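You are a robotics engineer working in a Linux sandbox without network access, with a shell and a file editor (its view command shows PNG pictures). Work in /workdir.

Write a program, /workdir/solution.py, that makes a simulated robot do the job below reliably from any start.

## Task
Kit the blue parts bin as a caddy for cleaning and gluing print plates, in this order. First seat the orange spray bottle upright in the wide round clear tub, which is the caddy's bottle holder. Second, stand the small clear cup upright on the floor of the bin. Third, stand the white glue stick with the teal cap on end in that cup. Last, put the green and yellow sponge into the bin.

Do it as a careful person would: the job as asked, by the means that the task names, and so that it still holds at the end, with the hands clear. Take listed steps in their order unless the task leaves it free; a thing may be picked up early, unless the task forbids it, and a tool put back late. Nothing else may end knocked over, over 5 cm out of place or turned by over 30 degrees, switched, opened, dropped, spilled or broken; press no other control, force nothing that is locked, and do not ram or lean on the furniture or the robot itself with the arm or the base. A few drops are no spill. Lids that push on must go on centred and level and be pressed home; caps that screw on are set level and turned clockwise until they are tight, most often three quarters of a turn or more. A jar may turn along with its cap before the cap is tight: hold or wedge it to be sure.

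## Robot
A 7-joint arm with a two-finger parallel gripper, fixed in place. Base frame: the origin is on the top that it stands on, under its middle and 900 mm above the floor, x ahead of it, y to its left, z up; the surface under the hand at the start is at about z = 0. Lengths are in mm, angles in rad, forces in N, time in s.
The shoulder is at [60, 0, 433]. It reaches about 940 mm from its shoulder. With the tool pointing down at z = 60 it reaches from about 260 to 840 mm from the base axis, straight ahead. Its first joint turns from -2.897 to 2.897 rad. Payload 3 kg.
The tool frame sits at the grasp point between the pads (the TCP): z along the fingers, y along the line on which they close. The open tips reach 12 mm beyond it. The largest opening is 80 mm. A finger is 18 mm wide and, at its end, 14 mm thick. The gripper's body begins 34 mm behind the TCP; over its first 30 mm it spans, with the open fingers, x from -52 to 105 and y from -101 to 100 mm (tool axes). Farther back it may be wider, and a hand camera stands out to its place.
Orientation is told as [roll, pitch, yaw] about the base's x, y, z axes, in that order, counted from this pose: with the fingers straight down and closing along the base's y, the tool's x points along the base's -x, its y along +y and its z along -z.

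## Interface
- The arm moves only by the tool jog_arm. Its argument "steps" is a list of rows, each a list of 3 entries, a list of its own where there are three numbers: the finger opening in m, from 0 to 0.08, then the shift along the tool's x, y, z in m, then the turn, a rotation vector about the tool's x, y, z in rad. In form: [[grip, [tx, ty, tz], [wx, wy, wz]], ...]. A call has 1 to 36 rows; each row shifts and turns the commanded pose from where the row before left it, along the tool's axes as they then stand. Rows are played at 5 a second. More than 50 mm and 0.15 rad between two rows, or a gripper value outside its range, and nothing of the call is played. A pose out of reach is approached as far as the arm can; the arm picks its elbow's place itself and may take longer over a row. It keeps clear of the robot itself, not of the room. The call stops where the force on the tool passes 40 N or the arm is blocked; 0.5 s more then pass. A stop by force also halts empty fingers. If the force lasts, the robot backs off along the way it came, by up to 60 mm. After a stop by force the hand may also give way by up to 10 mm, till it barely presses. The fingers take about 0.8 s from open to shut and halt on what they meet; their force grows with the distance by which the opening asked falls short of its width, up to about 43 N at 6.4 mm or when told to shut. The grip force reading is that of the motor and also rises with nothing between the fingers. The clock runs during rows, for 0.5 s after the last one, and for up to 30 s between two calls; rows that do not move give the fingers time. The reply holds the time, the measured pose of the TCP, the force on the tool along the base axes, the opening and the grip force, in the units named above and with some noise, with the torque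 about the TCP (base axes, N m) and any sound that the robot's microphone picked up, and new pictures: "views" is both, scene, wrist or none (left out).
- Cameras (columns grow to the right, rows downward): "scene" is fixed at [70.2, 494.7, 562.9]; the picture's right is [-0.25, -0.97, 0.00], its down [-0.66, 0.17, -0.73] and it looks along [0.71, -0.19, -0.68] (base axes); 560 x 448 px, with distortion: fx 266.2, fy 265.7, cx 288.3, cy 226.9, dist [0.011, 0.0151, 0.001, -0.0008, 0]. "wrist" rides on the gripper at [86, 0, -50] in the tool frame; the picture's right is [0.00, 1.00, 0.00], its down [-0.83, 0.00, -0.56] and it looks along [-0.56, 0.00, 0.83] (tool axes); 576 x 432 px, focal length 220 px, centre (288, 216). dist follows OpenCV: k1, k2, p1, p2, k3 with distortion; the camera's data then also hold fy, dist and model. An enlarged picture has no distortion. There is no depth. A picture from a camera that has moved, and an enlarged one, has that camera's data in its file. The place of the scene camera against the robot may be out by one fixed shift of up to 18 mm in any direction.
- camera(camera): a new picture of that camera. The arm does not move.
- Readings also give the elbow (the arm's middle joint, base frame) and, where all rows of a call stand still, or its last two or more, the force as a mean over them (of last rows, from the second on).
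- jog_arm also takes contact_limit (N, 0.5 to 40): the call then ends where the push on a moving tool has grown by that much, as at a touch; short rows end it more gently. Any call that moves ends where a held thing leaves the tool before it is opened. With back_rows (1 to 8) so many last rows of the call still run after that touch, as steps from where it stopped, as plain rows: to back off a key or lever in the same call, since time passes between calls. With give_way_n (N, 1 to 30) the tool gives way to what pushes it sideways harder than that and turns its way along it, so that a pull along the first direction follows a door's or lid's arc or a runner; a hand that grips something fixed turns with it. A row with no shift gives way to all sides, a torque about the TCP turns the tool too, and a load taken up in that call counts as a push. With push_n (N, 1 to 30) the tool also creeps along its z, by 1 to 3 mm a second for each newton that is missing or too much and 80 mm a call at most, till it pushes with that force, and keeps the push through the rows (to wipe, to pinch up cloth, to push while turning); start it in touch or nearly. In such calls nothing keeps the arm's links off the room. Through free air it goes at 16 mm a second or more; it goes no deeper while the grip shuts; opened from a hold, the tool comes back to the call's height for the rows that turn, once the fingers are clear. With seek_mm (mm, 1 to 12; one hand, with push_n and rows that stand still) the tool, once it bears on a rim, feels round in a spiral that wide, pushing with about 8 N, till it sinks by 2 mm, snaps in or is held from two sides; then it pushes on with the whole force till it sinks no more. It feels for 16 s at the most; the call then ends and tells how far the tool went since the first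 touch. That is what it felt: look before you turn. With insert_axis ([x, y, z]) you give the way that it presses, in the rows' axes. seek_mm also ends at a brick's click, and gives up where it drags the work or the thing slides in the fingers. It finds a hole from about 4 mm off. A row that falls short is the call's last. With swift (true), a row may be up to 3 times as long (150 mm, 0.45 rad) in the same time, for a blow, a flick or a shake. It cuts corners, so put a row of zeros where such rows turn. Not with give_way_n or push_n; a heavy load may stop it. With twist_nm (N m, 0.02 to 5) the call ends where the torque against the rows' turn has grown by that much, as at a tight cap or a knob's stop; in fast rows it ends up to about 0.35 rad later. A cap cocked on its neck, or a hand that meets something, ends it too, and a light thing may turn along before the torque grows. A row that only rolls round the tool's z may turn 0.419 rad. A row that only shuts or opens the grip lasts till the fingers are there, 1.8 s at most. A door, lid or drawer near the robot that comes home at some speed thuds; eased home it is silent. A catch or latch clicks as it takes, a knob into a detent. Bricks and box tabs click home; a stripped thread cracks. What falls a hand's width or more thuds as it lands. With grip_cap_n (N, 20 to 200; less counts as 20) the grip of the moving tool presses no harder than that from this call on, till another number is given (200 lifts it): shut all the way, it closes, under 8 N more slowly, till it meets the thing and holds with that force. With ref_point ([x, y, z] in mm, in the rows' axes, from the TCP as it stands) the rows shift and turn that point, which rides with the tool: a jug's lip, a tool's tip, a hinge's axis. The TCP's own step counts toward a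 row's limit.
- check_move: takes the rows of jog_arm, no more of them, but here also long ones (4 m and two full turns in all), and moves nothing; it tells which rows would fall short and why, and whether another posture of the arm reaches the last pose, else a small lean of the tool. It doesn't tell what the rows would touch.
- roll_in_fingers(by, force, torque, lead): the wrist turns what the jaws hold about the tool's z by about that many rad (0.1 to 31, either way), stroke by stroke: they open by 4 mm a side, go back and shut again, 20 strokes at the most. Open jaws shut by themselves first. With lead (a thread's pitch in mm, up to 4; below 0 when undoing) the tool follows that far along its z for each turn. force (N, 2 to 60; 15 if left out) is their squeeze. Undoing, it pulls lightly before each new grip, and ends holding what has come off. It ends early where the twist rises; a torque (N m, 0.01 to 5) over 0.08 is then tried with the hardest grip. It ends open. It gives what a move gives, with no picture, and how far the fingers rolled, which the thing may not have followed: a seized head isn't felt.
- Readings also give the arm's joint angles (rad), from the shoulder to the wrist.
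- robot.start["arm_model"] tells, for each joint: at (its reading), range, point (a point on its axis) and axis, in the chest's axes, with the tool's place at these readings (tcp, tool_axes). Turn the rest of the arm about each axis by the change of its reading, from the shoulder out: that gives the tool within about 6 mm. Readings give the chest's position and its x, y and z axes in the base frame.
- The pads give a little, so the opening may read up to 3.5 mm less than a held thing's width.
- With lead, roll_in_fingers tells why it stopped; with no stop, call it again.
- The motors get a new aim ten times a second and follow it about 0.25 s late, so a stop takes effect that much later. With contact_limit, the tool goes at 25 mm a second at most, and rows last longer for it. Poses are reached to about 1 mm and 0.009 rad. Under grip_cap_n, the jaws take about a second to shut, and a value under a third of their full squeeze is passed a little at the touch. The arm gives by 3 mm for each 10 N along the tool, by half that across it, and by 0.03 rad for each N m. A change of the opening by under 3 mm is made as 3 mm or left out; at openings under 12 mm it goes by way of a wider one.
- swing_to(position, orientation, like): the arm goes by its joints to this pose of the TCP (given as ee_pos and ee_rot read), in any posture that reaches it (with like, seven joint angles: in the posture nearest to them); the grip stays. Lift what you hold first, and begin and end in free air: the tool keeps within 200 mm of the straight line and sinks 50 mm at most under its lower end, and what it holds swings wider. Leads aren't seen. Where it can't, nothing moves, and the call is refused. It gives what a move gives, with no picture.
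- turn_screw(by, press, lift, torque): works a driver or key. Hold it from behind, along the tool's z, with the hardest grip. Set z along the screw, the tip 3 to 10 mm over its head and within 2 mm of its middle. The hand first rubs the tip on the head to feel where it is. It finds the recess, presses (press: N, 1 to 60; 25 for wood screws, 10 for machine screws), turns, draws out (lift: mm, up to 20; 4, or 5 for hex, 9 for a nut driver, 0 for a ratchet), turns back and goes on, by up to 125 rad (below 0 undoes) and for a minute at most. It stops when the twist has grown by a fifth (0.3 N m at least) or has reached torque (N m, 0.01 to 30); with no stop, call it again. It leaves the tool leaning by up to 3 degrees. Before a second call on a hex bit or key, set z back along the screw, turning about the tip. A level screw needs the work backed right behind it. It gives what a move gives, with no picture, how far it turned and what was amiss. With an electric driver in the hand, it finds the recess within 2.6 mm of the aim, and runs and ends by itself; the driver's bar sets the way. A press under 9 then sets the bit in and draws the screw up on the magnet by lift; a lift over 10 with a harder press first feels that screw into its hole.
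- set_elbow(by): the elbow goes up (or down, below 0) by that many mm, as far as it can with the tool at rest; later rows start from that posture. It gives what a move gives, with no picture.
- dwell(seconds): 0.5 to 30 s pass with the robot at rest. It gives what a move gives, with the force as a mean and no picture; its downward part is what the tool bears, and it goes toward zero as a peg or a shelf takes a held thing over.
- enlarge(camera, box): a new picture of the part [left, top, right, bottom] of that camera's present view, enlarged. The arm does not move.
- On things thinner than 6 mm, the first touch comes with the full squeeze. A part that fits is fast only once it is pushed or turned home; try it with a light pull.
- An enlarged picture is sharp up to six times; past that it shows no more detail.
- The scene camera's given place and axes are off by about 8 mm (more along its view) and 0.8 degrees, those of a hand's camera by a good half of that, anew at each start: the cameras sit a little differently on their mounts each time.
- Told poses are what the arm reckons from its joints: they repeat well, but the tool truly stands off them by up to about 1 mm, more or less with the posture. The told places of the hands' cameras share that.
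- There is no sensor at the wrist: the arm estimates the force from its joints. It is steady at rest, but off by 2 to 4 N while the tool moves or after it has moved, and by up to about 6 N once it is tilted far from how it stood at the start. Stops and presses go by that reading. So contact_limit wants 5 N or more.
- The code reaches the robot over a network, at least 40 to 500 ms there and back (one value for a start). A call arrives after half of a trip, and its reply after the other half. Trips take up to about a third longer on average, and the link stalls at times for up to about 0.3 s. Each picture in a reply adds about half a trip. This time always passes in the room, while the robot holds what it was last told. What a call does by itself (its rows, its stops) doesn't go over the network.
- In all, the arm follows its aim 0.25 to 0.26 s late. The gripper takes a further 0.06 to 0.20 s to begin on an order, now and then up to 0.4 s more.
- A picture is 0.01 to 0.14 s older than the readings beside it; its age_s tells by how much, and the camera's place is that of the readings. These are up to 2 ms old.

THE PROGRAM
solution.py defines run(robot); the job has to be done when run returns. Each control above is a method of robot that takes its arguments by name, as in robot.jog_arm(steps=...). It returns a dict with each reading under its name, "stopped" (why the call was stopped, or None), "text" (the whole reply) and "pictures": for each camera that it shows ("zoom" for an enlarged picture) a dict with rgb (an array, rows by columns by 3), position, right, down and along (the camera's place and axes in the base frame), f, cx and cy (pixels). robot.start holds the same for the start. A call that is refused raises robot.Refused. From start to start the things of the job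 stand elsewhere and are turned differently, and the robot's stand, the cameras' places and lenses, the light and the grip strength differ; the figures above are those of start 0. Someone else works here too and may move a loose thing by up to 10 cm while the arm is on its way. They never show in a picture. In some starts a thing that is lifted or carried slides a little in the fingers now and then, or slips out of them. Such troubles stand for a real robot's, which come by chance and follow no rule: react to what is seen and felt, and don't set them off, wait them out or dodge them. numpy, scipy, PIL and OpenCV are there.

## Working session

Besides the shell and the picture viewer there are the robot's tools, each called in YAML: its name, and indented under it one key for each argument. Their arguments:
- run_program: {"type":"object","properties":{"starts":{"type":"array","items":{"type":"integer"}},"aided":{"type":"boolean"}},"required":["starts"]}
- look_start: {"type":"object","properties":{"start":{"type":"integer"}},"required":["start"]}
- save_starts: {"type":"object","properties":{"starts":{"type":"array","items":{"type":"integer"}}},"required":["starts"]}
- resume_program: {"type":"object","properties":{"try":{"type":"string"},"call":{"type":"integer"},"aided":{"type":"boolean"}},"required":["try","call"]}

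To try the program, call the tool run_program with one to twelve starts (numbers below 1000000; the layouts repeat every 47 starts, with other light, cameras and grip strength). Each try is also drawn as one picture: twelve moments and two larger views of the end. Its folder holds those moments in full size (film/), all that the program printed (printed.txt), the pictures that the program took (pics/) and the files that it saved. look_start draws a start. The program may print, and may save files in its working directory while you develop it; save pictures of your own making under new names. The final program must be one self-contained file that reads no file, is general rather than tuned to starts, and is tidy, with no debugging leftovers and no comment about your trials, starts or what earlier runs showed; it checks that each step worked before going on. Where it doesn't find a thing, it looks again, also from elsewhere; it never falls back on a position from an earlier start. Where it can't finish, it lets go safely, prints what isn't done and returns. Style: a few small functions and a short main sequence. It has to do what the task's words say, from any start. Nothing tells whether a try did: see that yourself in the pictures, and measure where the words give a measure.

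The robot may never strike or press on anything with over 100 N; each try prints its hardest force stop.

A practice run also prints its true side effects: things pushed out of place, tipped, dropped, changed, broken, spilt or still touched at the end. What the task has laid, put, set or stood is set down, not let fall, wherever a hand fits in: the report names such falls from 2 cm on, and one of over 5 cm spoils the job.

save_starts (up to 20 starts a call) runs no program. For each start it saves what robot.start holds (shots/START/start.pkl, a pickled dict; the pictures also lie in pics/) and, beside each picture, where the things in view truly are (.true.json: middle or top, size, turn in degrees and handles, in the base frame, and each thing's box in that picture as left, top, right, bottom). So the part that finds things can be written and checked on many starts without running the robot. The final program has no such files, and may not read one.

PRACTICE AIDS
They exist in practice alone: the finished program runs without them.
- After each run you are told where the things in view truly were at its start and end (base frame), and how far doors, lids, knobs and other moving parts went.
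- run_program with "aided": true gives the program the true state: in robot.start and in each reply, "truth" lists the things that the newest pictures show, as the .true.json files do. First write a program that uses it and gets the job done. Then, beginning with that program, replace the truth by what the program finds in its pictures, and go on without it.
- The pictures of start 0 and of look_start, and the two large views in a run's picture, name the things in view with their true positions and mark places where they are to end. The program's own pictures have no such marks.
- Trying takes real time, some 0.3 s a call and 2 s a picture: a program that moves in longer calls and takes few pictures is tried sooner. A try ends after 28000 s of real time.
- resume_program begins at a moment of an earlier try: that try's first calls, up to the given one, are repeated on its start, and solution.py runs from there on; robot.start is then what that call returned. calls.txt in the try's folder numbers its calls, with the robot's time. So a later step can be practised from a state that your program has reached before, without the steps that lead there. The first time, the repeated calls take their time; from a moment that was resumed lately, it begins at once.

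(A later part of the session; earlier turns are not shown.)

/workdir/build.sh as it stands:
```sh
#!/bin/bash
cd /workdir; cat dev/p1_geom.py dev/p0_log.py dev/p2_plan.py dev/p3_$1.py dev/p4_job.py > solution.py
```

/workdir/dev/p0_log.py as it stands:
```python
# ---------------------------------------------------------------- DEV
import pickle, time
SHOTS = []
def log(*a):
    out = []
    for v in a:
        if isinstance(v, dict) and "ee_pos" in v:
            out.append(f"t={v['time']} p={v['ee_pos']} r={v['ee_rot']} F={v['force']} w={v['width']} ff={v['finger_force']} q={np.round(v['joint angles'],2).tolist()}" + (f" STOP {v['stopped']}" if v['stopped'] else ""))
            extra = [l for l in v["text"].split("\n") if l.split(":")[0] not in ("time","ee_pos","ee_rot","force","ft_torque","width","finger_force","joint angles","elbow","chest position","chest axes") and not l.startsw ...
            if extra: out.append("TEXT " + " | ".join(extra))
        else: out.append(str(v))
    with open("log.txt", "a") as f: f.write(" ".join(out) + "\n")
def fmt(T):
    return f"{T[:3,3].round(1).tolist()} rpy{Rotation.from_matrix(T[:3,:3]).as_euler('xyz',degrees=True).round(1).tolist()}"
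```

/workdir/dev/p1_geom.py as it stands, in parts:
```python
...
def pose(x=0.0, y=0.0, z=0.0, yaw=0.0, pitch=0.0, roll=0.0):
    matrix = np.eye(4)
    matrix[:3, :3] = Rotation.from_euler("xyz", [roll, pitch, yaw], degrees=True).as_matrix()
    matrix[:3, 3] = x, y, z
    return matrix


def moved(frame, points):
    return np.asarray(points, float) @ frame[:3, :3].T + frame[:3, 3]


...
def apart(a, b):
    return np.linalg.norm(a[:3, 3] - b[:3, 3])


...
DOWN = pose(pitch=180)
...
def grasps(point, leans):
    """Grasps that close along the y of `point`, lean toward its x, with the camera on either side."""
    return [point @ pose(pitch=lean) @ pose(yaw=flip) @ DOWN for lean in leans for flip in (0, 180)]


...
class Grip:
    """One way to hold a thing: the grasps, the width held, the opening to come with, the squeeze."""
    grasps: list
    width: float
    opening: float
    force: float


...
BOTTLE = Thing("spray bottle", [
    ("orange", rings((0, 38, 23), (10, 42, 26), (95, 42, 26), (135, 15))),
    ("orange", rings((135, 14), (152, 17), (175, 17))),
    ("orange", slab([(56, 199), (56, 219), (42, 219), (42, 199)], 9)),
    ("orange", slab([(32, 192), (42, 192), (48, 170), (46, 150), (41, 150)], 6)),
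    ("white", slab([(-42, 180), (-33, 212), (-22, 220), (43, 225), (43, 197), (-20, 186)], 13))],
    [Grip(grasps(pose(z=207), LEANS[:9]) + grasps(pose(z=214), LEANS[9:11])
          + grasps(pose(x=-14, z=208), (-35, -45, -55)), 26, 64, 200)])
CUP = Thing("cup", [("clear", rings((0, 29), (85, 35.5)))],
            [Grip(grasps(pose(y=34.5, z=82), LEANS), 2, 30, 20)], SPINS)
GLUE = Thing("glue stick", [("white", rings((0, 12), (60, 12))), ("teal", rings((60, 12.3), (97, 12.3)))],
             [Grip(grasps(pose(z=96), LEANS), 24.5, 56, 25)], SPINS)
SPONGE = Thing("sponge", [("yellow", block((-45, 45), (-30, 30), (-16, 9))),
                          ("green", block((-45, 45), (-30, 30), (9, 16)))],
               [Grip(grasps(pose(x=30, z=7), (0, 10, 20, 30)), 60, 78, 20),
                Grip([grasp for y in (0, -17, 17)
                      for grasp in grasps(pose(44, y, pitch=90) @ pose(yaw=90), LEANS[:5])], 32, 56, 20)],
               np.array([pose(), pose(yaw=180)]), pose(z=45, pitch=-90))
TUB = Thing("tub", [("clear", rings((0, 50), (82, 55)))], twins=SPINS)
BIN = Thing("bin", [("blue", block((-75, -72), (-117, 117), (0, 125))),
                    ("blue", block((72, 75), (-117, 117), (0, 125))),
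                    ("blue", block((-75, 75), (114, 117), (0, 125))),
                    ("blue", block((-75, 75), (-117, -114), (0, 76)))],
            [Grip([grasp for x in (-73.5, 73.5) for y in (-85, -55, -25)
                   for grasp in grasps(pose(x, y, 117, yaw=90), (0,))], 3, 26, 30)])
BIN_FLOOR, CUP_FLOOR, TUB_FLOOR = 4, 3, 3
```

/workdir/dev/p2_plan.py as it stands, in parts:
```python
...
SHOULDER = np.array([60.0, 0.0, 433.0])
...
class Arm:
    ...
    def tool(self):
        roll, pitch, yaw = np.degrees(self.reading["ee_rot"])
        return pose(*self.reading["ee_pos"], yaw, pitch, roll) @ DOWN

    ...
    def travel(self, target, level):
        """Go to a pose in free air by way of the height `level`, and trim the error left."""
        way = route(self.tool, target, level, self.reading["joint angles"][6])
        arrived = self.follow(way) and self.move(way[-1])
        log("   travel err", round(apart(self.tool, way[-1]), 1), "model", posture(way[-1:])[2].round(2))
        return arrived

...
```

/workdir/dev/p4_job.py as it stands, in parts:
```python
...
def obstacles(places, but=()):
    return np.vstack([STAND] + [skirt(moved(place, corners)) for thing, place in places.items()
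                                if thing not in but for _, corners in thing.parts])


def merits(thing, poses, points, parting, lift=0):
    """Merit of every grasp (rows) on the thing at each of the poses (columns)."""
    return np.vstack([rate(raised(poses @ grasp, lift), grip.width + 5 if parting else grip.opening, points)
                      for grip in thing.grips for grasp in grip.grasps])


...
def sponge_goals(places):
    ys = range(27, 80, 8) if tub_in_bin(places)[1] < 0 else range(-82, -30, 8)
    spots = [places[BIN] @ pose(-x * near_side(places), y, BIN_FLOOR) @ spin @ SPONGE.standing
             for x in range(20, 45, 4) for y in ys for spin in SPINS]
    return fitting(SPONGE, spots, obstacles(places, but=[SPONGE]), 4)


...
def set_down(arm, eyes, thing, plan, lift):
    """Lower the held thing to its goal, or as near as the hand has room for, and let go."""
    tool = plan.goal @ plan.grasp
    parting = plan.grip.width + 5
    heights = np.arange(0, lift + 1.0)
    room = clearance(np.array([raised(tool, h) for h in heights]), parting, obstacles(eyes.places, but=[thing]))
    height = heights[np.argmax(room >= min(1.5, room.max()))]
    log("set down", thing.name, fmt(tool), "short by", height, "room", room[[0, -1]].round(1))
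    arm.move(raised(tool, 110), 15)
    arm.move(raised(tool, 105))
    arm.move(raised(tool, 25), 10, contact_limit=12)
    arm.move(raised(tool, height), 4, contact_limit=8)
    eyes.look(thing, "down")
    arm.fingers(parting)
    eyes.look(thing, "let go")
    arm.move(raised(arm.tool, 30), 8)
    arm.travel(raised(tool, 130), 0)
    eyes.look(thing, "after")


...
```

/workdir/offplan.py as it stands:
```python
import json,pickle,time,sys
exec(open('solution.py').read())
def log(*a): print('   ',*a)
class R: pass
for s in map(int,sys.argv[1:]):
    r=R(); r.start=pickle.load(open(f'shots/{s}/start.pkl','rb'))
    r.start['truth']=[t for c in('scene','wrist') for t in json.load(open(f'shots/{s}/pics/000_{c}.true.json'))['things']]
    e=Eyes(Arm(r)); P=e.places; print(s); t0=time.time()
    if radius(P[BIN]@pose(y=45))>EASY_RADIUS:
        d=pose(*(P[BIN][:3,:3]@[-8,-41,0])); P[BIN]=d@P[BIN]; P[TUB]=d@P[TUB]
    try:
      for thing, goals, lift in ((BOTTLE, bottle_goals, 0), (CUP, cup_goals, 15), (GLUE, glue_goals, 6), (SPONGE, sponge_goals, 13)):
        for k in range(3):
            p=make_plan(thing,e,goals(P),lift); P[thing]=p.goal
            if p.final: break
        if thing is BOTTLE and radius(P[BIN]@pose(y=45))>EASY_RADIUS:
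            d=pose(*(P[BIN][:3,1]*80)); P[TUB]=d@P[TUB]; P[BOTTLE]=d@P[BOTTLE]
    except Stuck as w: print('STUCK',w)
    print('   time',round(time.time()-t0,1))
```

View /workdir/runs/009_start10/film.png

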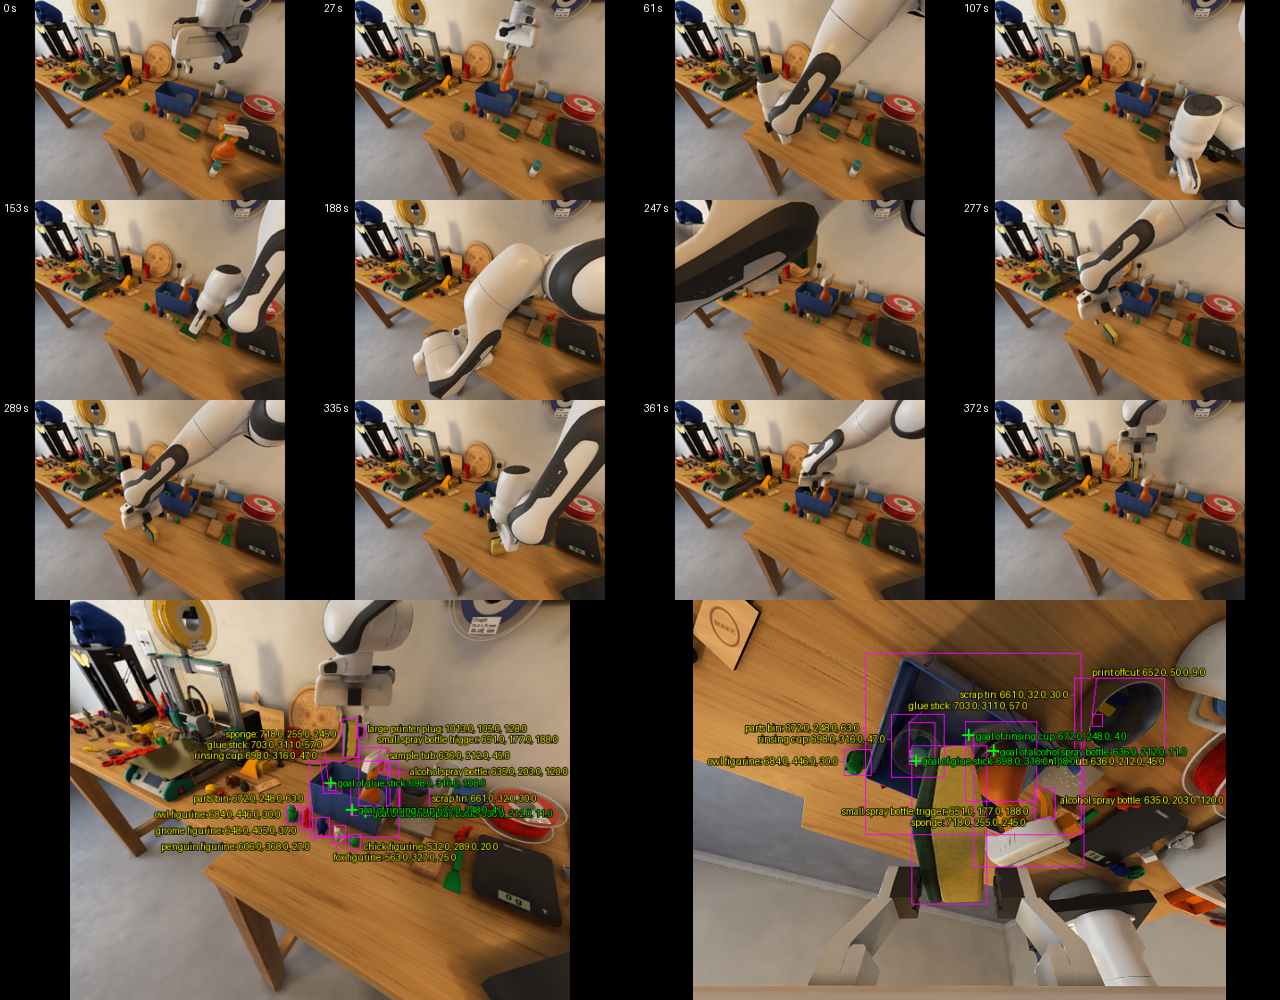

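```bash
cd /workdir && cat runs/009_start10/printed.txt; grep -v "^   jog" runs/009_start10/log.txt | cut -c1-200 | tail -60; grep -n "GRIP sponge" -A14 runs/009_start10/log.txt | sed 's/TEXT.*//' | cut -c1-200 | head -60
```

```text
solution.py:583: UserWarning: Gimbal lock detected. Setting third angle to zero since it is not possible to uniquely determine all angles.
  transfer(arm, eyes, thing, goals, lift)
solution.py:540: UserWarning: Gimbal lock detected. Setting third angle to zero since it is not possible to uniquely determine all angles.
  eyes.look(thing, "carried")
solution.py:520: UserWarning: Gimbal lock detected. Setting third angle to zero since it is not possible to uniquely determine all angles.
  eyes.look(thing, "down")
solution.py:522: UserWarning: Gimbal lock detected. Setting third angle to zero since it is not possible to uniquely determine all angles.
  eyes.look(thing, "let go")
solution.py:525: UserWarning: Gimbal lock detected. Setting third angle to zero since it is not possible to uniquely determine all angles.
  eyes.look(thing, "after")
solution.py:491: UserWarning: Gimbal lock detected. Setting third angle to zero since it is not possible to uniquely determine all angles.
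  if apart(eyes.look(thing, "hover"), planned) > 3:
solution.py:494: UserWarning: Gimbal lock detected. Setting third angle to zero since it is not possible to uniquely determine all angles.
  if apart(eyes.look(thing, "near"), planned) > 3:
solution.py:500: UserWarning: Gimbal lock detected. Setting third angle to zero since it is not possible to uniquely determine all angles.
  if apart(eyes.look(thing, "at"), planned) > 3:
solution.py:537: UserWarning: Gimbal lock detected. Setting third angle to zero since it is not possible to uniquely determine all angles.
  eyes.look(thing, "lifted")
look down sponge [397.0, 378.0, 46.0] rpy[-74.7, -90.0, 0.0] tilt None shift 148.0
look let go sponge [397.0, 378.0, 48.0] rpy[-74.4, -90.0, 0.0] tilt None shift 2.0
   travel err 0.7 model [[-0.73  1.95 -0.45]]
look after sponge [397.0, 377.0, 177.0] rpy[-75.1, -90.0, 0.0] tilt None shift 129.0
plan sponge take 29.8 leave 9.9 direct 29.2 9.9 15
  grasp [44.0, 0.0, 0.0] rpy[-90.0, 0.0, 100.0] goal in bin [32.0, 35.0, 49.0] rpy[-60.0, -90.0, 0.0] True
   travel err 0.5 model [[ 0.11  0.95 -2.66]]
look hover sponge [371.0, 369.0, 297.0] rpy[0.0, 0.0, -165.2] tilt None shift 123.0
plan sponge take 29.8 leave 9.9 direct 23.5 9.9 16
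  grasp [44.0, 0.0, 0.0] rpy[90.0, -0.0, -100.0] goal in bin [32.0, 35.0, 49.0] rpy[120.0, -90.0, 0.0] True
   travel err 0.7 model [[ 0.77  2.44 -0.93]]
look hover sponge [394.0, 403.0, 386.0] rpy[0.0, 0.0, 105.9] tilt None shift 98.0
plan sponge take 29.8 leave 9.9 direct 22.5 9.9 16
  grasp [44.0, 0.0, 0.0] rpy[90.0, -0.0, -100.0] goal in bin [32.0, 35.0, 49.0] rpy[120.0, -90.0, 0.0] True
   travel err 0.5 model [[-0.98  2.59 -2.48]]
look hover sponge [359.0, 425.0, 476.0] rpy[0.0, 0.0, -163.3] tilt None shift 99.0
plan sponge take 29.8 leave 9.9 direct 29.8 -1.0 0
  staged 15.5 7 28.0 24.2 12.8
  grasp [30.0, 0.0, 7.0] rpy[180.0, 30.0, 0.0] goal in bin [-290.0, 0.0, 45.0] rpy[-30.0, -90.0, 0.0] False
   travel err 0.8 model [[ 0.28  2.   -2.56]]
look hover sponge [467.0, 457.0, 33.0] rpy[0.0, 0.0, -158.7] tilt None shift 457.1
plan sponge take 29.8 leave 9.9 direct 29.8 -1.0 0
  staged 15.3 5 25.9 22.0 12.8
  grasp [30.0, 0.0, 7.0] rpy[180.0, 20.0, 0.0] goal in bin [-290.0, -150.0, 45.0] rpy[-45.0, -90.0, 0.0] False
   travel err 0.9 model [[ 0.16  1.09 -2.82]]
look hover sponge [467.0, 457.0, 33.0] rpy[0.0, 0.0, -158.7] tilt None shift 0.0
look near sponge [467.0, 457.0, 33.0] rpy[0.0, 0.0, -158.7] tilt None shift 0.0
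look at sponge [467.0, 457.0, 33.0] rpy[0.0, 0.0, -158.7] tilt None shift 0.0
GRIP sponge 12.2
look lifted sponge [467.0, 456.0, 62.0] rpy[0.0, 0.0, -158.4] tilt None shift 29.0
   travel err 0.6 model [[-0.47  1.86 -0.32]]
look carried sponge [361.0, 346.0, 195.0] rpy[179.1, -90.0, 0.0] tilt None shift 202.5
set down sponge [360.9, 354.0, 75.0] rpy[-180.0, -70.0, -90.0] short by 0.0 room [99. 99.]
look down sponge [361.0, 347.0, 46.0] rpy[180.0, -90.0, 0.0] tilt None shift 149.0
look let go sponge [362.0, 347.0, 48.0] rpy[179.1, -90.0, 0.0] tilt None shift 2.2
   travel err 0.5 model [[-0.47  1.84 -0.31]]
look after sponge [362.0, 347.0, 48.0] rpy[179.1, -90.0, 0.0] tilt None shift 0.0
plan sponge take 29.8 leave 9.9 direct 28.7 9.2 11
  grasp [44.0, 0.0, 0.0] rpy[-90.0, 0.0, 95.0] goal in bin [32.0, 35.0, 49.0] rpy[-60.0, -90.0, 0.0] True
   travel err 0.7 model [[ 0.21  0.27 -0.89]]
look hover sponge [362.0, 347.0, 48.0] rpy[179.1, -90.0, 0.0] tilt None shift 0.0
look near sponge [362.0, 347.0, 48.0] rpy[179.1, -90.0, 0.0] tilt None shift 0.0
look at sponge [362.0, 347.0, 48.0] rpy[179.1, -90.0, 0.0] tilt None shift 0.0
GRIP sponge 10.7
look lifted sponge [363.0, 348.0, 76.0] rpy[179.1, -90.0, 0.0] tilt None shift 28.0
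   travel err 0.3 model [[ 0.06  1.02 -2.56]]
look carried sponge [719.0, 252.0, 197.0] rpy[-105.6, -90.0, 0.0] tilt None shift 388.1
set down sponge [719.4, 250.1, 93.0] rpy[180.0, 5.0, -15.0] short by 2.0 room [0.1 6.8]
look down sponge [719.0, 251.0, 51.0] rpy[-105.6, -90.0, 0.0] tilt None shift 146.0
look let go sponge [719.0, 252.0, 52.0] rpy[-105.6, -90.0, 0.0] tilt None shift 1.4
   travel err 0.3 model [[ 0.06  0.99 -2.56]]
look after sponge [718.0, 255.0, 164.0] rpy[-105.5, -90.0, 0.0] tilt None shift 112.0
   travel err 0.4 model [[ 0.06  1.12 -2.55]]
look end bin [672.0, 248.0, 0.0] rpy[0.0, 0.0, -45.0] tilt 0 shift 0.0
END spray bottle [-1.6, -56.0, 8.0] rpy[0.0, 0.0, -15.0] 0
END tub [0.0, -50.9, 4.0] rpy[0.0, 0.0, -90.0] 0
END cup [-29.7, 66.5, 4.0] rpy[0.0, 0.0, -135.0] 0
END glue stick [-22.6, 66.5, 8.0] rpy[0.0, 0.0, 126.0] 0
END sponge [28.3, 36.8, 245.0] rpy[-59.4, -90.0, 0.0] None
END bin [0.0, 0.0, 0.0] rpy[0.0, 0.0, 0.0] 0
121:GRIP sponge 24.2
122-   jog 4 {} t=164.5 p=[414.9, 234.1, 52.8] r=[0.0, -0.173, 0.73] F=[0.5, -0.2, 0.3] w=23.5 ff=15.8 q=[0.57, 0.66, -0.05, 2.57, -0.24, -0.27, 0.04]
123-look lifted sponge [438.0, 255.0, 42.0] rpy[0.0, 0.0, -130.4] tilt None shift 26.0
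124-   jog 36 {} t=172.8 p=[404.2, 351.6, 274.0] r=[-0.005, 1.023, 1.562] F=[-2.3, -1.9, 2.0] w=23.5 ff=15.6 q=[0.53, 0.66, 0.56, 1.73, -0.7, 1.88, -0.23]
125-   jog 15 {} t=176.5 p=[393.9, 390.2, 225.1] r=[-0.038, 1.4, 1.792] F=[-2.8, -1.8, 1.2] w=23.5 ff=15.5 q=[0.82, 0.96, 0.45, 1.48, -0.96, 2.15, -0.32]
126-   jog 1 {} t=177.3 p=[394.8, 388.6, 225.1] r=[0.012, 1.394, 1.843] F=[-2.6, -1.2, 1.6] w=23.5 ff=15.7 q=[0.81, 0.96, 0.45, 1.49, -0.96, 2.15, -0.32]
127-   travel err 0.6 model [[-0.73  1.96 -0.47]]
128-look carried sponge [397.0, 378.0, 194.0] rpy[-75.3, -90.0, 0.0] tilt None shift 199.8
129-set down sponge [394.4, 389.1, 75.0] rpy[-180.0, -80.0, -75.0] short by 0.0 room [99. 99.]
130-   jog 3 {} t=178.9 p=[394.6, 389.5, 185.0] r=[0.007, 1.396, 1.845] F=[-2.4, -0.2, 3.2] w=23.5 ff=15.3 q=[0.81, 1.04, 0.46, 1.45, -0.99, 2.13, -0.3]
131-   jog 1 {} t=179.7 p=[394.3, 388.2, 180.1] r=[0.009, 1.396, 1.838] F=[-1.4, -0.6, 2.9] w=23.5 ff=15.8 q=[0.81, 1.06, 0.45, 1.44, -0.98, 2.12, -0.29]
132-   jog 9 {'contact_limit': 12} t=183.6 p=[394.5, 389.5, 100.1] r=[0.007, 1.395, 1.836] F=[-1.6, -1.6, 3.4] w=23.5 ff=16.2 q=[0.87, 1.24, 0.4, 1.29, -1.0, 2.07, -0.27]
133-   jog 7 {'contact_limit': 8} t=185.6 p=[394.3, 389.1, 75.2] r=[0.003, 1.396, 1.841] F=[-1.8, -1.9, 5.1] w=23.5 ff=15.5 q=[0.88, 1.31, 0.38, 1.24, -1.01, 2.05, -0.28]
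134-look down sponge [397.0, 378.0, 46.0] rpy[-74.7, -90.0, 0.0] tilt None shift 148.0
135-   jog 1 {'grip_cap_n': 200} t=187.2 p=[394.2, 388.9, 74.9] r=[0.005, 1.396, 1.841] F=[-2.9, -2.2, 2.3] w=64.6 ff=0.1 q=[0.88, 1.31, 0.38, 1.24, -1.01, 2.05, -0.27] 
--
184:GRIP sponge 12.2
185-   jog 4 {} t=288.3 p=[494.1, 467.2, 69.0] r=[0.008, -0.349, -2.768] F=[-0.7, -2.5, 0.6] w=12.2 ff=16.4 q=[0.5, 1.04, 0.36, 1.44, -0.23, 1.03, -2.62]
186-look lifted sponge [467.0, 456.0, 62.0] rpy[0.0, 0.0, -158.4] tilt None shift 29.0
187-   jog 36 {} t=296.6 p=[422.2, 407.1, 273.2] r=[0.005, 0.484, 2.487] F=[0.9, -0.6, 1.3] w=12.2 ff=16.5 q=[0.79, 0.26, 0.17, 2.19, -0.72, 0.87, -1.01]
188-   jog 27 {} t=302.6 p=[360.9, 353.5, 225.4] r=[0.007, 1.216, 1.581] F=[-2.4, -0.3, 4.1] w=12.2 ff=15.6 q=[1.04, 0.74, 0.05, 1.7, -0.5, 1.87, -0.31]
189-   jog 1 {} t=303.4 p=[361.1, 353.7, 224.5] r=[-0.005, 1.223, 1.564] F=[-1.7, -1.0, 3.0] w=12.2 ff=16.1 q=[1.04, 0.74, 0.05, 1.69, -0.49, 1.87, -0.3]
190-   travel err 0.6 model [[-0.47  1.86 -0.32]]
191-look carried sponge [361.0, 346.0, 195.0] rpy[179.1, -90.0, 0.0] tilt None shift 202.5
192-set down sponge [360.9, 354.0, 75.0] rpy[-180.0, -70.0, -90.0] short by 0.0 room [99. 99.]
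193-   jog 3 {} t=305.0 p=[360.5, 354.7, 185.9] r=[-0.007, 1.222, 1.562] F=[-1.4, -2.9, 3.0] w=12.2 ff=15.6 q=[1.04, 0.82, 0.05, 1.66, -0.49, 1.83, -0.28]
194-   jog 1 {} t=305.8 p=[361.0, 353.3, 178.9] r=[-0.007, 1.222, 1.564] F=[-2.0, -1.7, 1.9] w=12.2 ff=15.9 q=[1.04, 0.84, 0.05, 1.65, -0.49, 1.82, -0.27]
195-   jog 8 {'contact_limit': 12} t=309.5 p=[360.4, 354.0, 100.8] r=[0.012, 1.224, 1.587] F=[-2.3, -1.7, 2.8] w=12.2 ff=16.3 q=[1.04, 1.02, 0.05, 1.55, -0.5, 1.75, -0.24]
196-   jog 7 {'contact_limit': 8} t=311.6 p=[361.5, 353.9, 74.4] r=[0.012, 1.224, 1.576] F=[-2.9, -1.4, 5.3] w=12.2 ff=15.8 q=[1.04, 1.09, 0.04, 1.5, -0.49, 1.73, -0.24]
197-look down sponge [361.0, 347.0, 46.0] rpy[180.0, -90.0, 0.0] tilt None shift 149.0
198-   jog 1 {'grip_cap_n': 200} t=313.1 p=[361.5, 354.0, 74.5] r=[0.012, 1.223, 1.578] F=[-2.9, -1.5, 3.9] w=64.6 ff=0.0 q=[1.04, 1.09, 0.04, 1.5, -0.49, 1.73, -0.24] 
--
219:GRIP sponge 10.7
220-   jog 4 {} t=343.6 p=[362.1, 347.8, 121.8] r=[0.0, -0.087, 1.555] F=[-1.4, -1.5, 2.0] w=10.7 ff=17.1 q=[0.78, 0.44, 0.09, 2.52, 0.16, 0.12, -0.86]
221-look lifted sponge [363.0, 348.0, 76.0] rpy[179.1, -90.0, 0.0] tilt None shift 28.0
222-   jog 35 {} t=351.6 p=[718.9, 249.9, 244.0] r=[0.002, -0.085, 2.88] F=[-0.3, -2.5, 2.7] w=10.7 ff=16.9 q=[0.39, 0.73, -0.05, 1.47, 0.1, 1.02, -2.58]
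223-   jog 1 {} t=352.4 p=[719.2, 250.3, 242.8] r=[0.002, -0.085, 2.88] F=[-0.2, -3.3, 2.0] w=10.7 ff=16.9 q=[0.39, 0.73, -0.05, 1.46, 0.1, 1.02, -2.58]
224-   travel err 0.3 model [[ 0.06  1.02 -2.56]]
225-look carried sponge [719.0, 252.0, 197.0] rpy[-105.6, -90.0, 0.0] tilt None shift 388.1
226-set down sponge [719.4, 250.1, 93.0] rpy[180.0, 5.0, -15.0] short by 2.0 room [0.1 6.8]
227-   jog 3 {} t=354.0 p=[719.3, 250.8, 202.6] r=[-0.007, -0.087, 2.882] F=[-0.6, -2.4, 2.0] w=10.7 ff=16.9 q=[0.38, 0.79, -0.04, 1.47, 0.1, 0.95, -2.59]
228-   jog 1 {} t=354.8 p=[719.6, 249.9, 198.0] r=[0.003, -0.087, 2.881] F=[0.5, -0.6, 2.1] w=10.7 ff=17.0 q=[0.38, 0.8, -0.04, 1.46, 0.09, 0.95, -2.58]
229-   jog 9 {'contact_limit': 12} t=358.7 p=[718.9, 250.0, 117.6] r=[0.003, -0.087, 2.881] F=[0.0, -1.0, 2.9] w=10.7 ff=17.1 q=[0.37, 0.96, -0.02, 1.42, 0.09, 0.84, -2.58]
230-   jog 6 {'contact_limit': 8} t=360.5 p=[718.8, 250.0, 95.8] r=[-0.005, -0.089, 2.874] F=[-0.6, -0.5, 5.2] w=10.7 ff=17.3 q=[0.38, 1.0, -0.03, 1.4, 0.12, 0.82, -2.6]
231-look down sponge [719.0, 251.0, 51.0] rpy[-105.6, -90.0, 0.0] tilt None shift 146.0
232-   jog 1 {'grip_cap_n': 200} t=362.1 p=[718.9, 250.1, 95.5] r=[-0.005, -0.089, 2.874] F=[-0.8, -1.1, 4.3] w=36.7 ff=0.1 q=[0.38, 1.0, -0.03, 1.4, 0.12, 0.82, -2.6] 
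233-   jog 2 {} t=363.1 p=[718.9, 250.1, 95.5] r=[-0.005, -0.089, 2.874] F=[-0.6, -1.0, 4.3] w=36.7 ff=0.1 q=[0.38, 1.0, -0.03, 1.4, 0.12, 0.82, -2.6] 
```

```bash
cd /workdir && df -h . | tail -1 && python3 - <<'EOF'
import re
p='dev/p1_geom.py'; s=open(p).read()
s=s.replace('''    """One way to hold a thing: the grasps, the width held, the opening to come with, the squeeze."""
    grasps: list
    width: float
    opening: float
    force: float''','''    """One way to hold a thing: the grasps, the width held, the openings to come and go with, the squeeze."""
    grasps: list
    width: float
    opening: float
    parting: float
    force: float''')
s=s.replace("+ grasps(pose(x=-14, z=208), (-35, -45, -55)), 26, 64, 200)])","+ grasps(pose(x=-14, z=208), (-35, -45, -55)) + grasps(pose(x=-26, z=204), (-60, -70)), 26, 64, 44, 200)])")
s=s.replace("LEANS), 2, 30, 20)]","LEANS), 2, 30, 8, 20)]").replace("LEANS), 24.5, 56, 25)]","LEANS), 24.5, 56, 30, 25)]")
s=s.replace("(0, 10, 20, 30)), 60, 78, 20)","(0, 10, 20, 30)), 60, 80, 80, 20)").replace("LEANS[:5])], 32, 56, 20)]","LEANS[:5])], 32, 60, 46, 20)]")
s=s.replace("pose(44, y, pitch=90)","pose(46, y, pitch=90)").replace("pose(z=45, pitch=-90))","pose(z=48, pitch=-90))")
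s=s.replace("(0,))], 3, 26, 30)])","(0,))], 3, 26, 26, 30)])").replace("BIN_FLOOR, CUP_FLOOR, TUB_FLOOR = 4, 3, 3","BIN_FLOOR, CUP_FLOOR, TUB_FLOOR = 4, 4, 4")
open(p,'w').write(s)
p='dev/p4_job.py'; s=open(p).read()
s=s.replace("grip.width + 5 if parting else grip.opening","grip.parting if parting else grip.opening").replace("parting = plan.grip.width + 5","parting = plan.grip.parting")
s=s.replace("obstacles(places, but=[SPONGE]), 4)","obstacles(places, but=[SPONGE]), 5)")
open(p,'w').write(s)
p='dev/p0_log.py'; s=open(p).read()
s=s.replace("import pickle, time","import pickle, time, warnings\nwarnings.filterwarnings('ignore')")
s=s.replace('''and not l.startswith("joints allow")''','''and not l.startswith("joints allow") and "mean" not in l''')
open(p,'w').write(s)
EOF
cat > dev/p3_truth.py <<'EOF'
NAMES={"alcohol spray bottle":BOTTLE,"rinsing cup":CUP,"glue stick":GLUE,"sponge":SPONGE,"parts bin":BIN,"sample tub":TUB}
def true_pose(t):
    thing=NAMES[t["name"]]
    if thing is SPONGE:
        c=np.array(t["corners"]); e=[c[1]-c[0],c[2]-c[1]]; e.sort(key=lambda v:-np.hypot(*v[:2]))
        yaw=np.degrees(np.arctan2(e[0][1],e[0][0]))
        if t["top_z"]-t["centre"][2]>38: return pose(*t["centre"],yaw+90,-90)
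        if t["top_z"]-t["centre"][2]>26: return pose(*t["centre"],yaw,0,90)
        return pose(*t["centre"],yaw)
    p=pose(*t["centre"][:2],t["foot_top_z"][0],t["yaw"])
    if thing is BOTTLE: p=p@pose(yaw=180)@pose(x=-7.5)
    return p
def pack(pic):
    pic=dict(pic); pic["png"]=cv2.imencode(".png",pic.pop("rgb"))[1]; return pic
def proj(pic,P):
    d=np.asarray(P,float)-pic['position']; z=d@pic['along']
    return np.stack([pic['cx']+pic['f']*(d@pic['right'])/z,pic['cy']+pic['f']*(d@pic['down'])/z],-1)
class Eyes:
    def __init__(s,arm):
        s.arm=arm; s.places={}; s.tilt={}; s.raw={}; s.take(arm.robot.start)
    def take(s,r):
        for t in r["truth"]:
            if t["name"] in NAMES:
                th=NAMES[t["name"]]; new=true_pose(t)
                if th in s.places and apart(new,s.places[th])>4 and th is not getattr(s,"cur",None): log("   MOVED",th.name,fmt(s.places[th]),fmt(new))
                s.places[th]=new; s.tilt[th]=t.get("tilt"); s.raw[t["name"]]=t
    def snap(s,tag,thing=None,scene=False):
        r=s.arm.robot.camera(camera="wrist"); s.take(r); pic=r["pictures"]["wrist"]; zoom=None
        if thing is not None:
            if scene or not any(NAMES.get(t["name"]) is thing for t in r["truth"]): s.take(s.arm.robot.camera(camera="scene"))
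            px=proj(pic,moved(s.places[thing],thing.corners)); lo,hi=px.min(0),px.max(0); m=0.15*(hi-lo).max()+12
            lo=(lo-m).clip(0,(575,431)); hi=(hi+m).clip(0,(576,432))
            if (hi-lo).min()>20 and tag.split()[0] in ("hover","carried","bin","after","end"):
                zoom=pack(s.arm.robot.enlarge(camera="wrist",box=[int(v) for v in (*lo,*hi)])["pictures"]["zoom"])
        SHOTS.append(dict(tag=tag,pic=pack(pic),zoom=zoom,tool=s.arm.tool,truth=dict(s.raw),seen=[t["name"] for t in r["truth"]],width=s.arm.reading["width"]))
    def survey(s):
        for k,b in enumerate(sorted((-60,-30,0,30,60),key=lambda b:-b*np.sign(s.arm.tool[1,3]))):
            s.arm.travel(pose(60)@pose(yaw=b)@pose(400,0,420,yaw=20*(-1)**k)@DOWN,420); s.snap("sweep")
        B=s.places[BIN]; b=np.degrees(np.arctan2(B[1,3],B[0,3]-60))
        for yaw in (-80,0,80):
            t=pose(*B[:2,3],yaw=b+yaw)@pose(-40,0,330)@DOWN
            s.arm.travel(t,330); s.snap("bin",BIN)
    def look(s,thing,tag=""):
        s.cur=thing; old=s.places[thing]; s.snap(tag+" "+thing.name,thing); new=s.places[thing]
        log("look",tag,thing.name,fmt(new),"tilt",s.tilt[thing],"shift",round(apart(old,new),1),"in tool",(np.linalg.inv(s.arm.tool)@new)[:3,3].round(1),"w",s.arm.reading["width"])
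        return new
    def free_spots(s):
        B=s.places[BIN]; out=[]
        for y in range(-400,100,50):
            p=B@pose(-290,y); r=np.hypot(*(p[:2,3]-SHOULDER[:2]))
            if 450<r<700 and all(np.hypot(*(q-p)[:2,3])>110 for q in s.places.values()): out.append((abs(r-580),p[:2,3]))
        out.sort(key=lambda v:v[0]); return [p for _,p in out[:3]]


EOF
./build.sh truth && timeout 500 python3 offplan.py 30 10 37 2>&1 | cut -c1-150
```

```text
/dev/vda        252G  1.6G   80G   2% /
30
    plan spray bottle take 3.7 leave 29.8 direct -1.0 29.8 0
      staged 9.7 29 3.7 26.6 32.8
    plan spray bottle take 29.8 leave 29.8 direct 29.8 29.8 0
    plan cup take 29.8 leave 13.9 direct 29.8 13.9 1
    plan glue stick take 28.8 leave 12.5 direct 27.8 12.4 3
    plan sponge take 29.7 leave 6.6 direct -1.0 -1.0 0
      staged 11.7 3 27.0 19.3 9.5
    plan sponge take 29.8 leave 6.6 direct 29.1 6.6 25
   time 6.7
10
    plan spray bottle take 28.6 leave 29.8 direct 28.6 28.2 10
    plan cup take 29.8 leave 13.9 direct 29.8 13.9 0
    plan glue stick take 29.5 leave 12.6 direct 26.3 12.6 0
    plan sponge take 29.0 leave 13.9 direct 28.2 -1.0 0
      staged 18.9 3 18.3 19.5 16.8
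    plan sponge take 29.8 leave 13.9 direct 29.8 13.9 19
   time 13.9
37
    plan spray bottle take 29.8 leave 29.8 direct 29.8 29.8 1
    plan cup take 27.5 leave 13.9 direct 12.4 1.9 10
      staged 19.9 20 27.5 27.9 16.8
    plan cup take 29.8 leave 13.9 direct 29.8 13.9 0
    plan glue stick take 27.9 leave 12.6 direct 23.5 6.5 17
    plan sponge take 25.5 leave 13.3 direct -1.0 -1.0 0
      staged 18.1 1 25.5 15.7 16.3
    plan sponge take 29.8 leave 13.3 direct 29.8 13.3 19
   time 10.7
```

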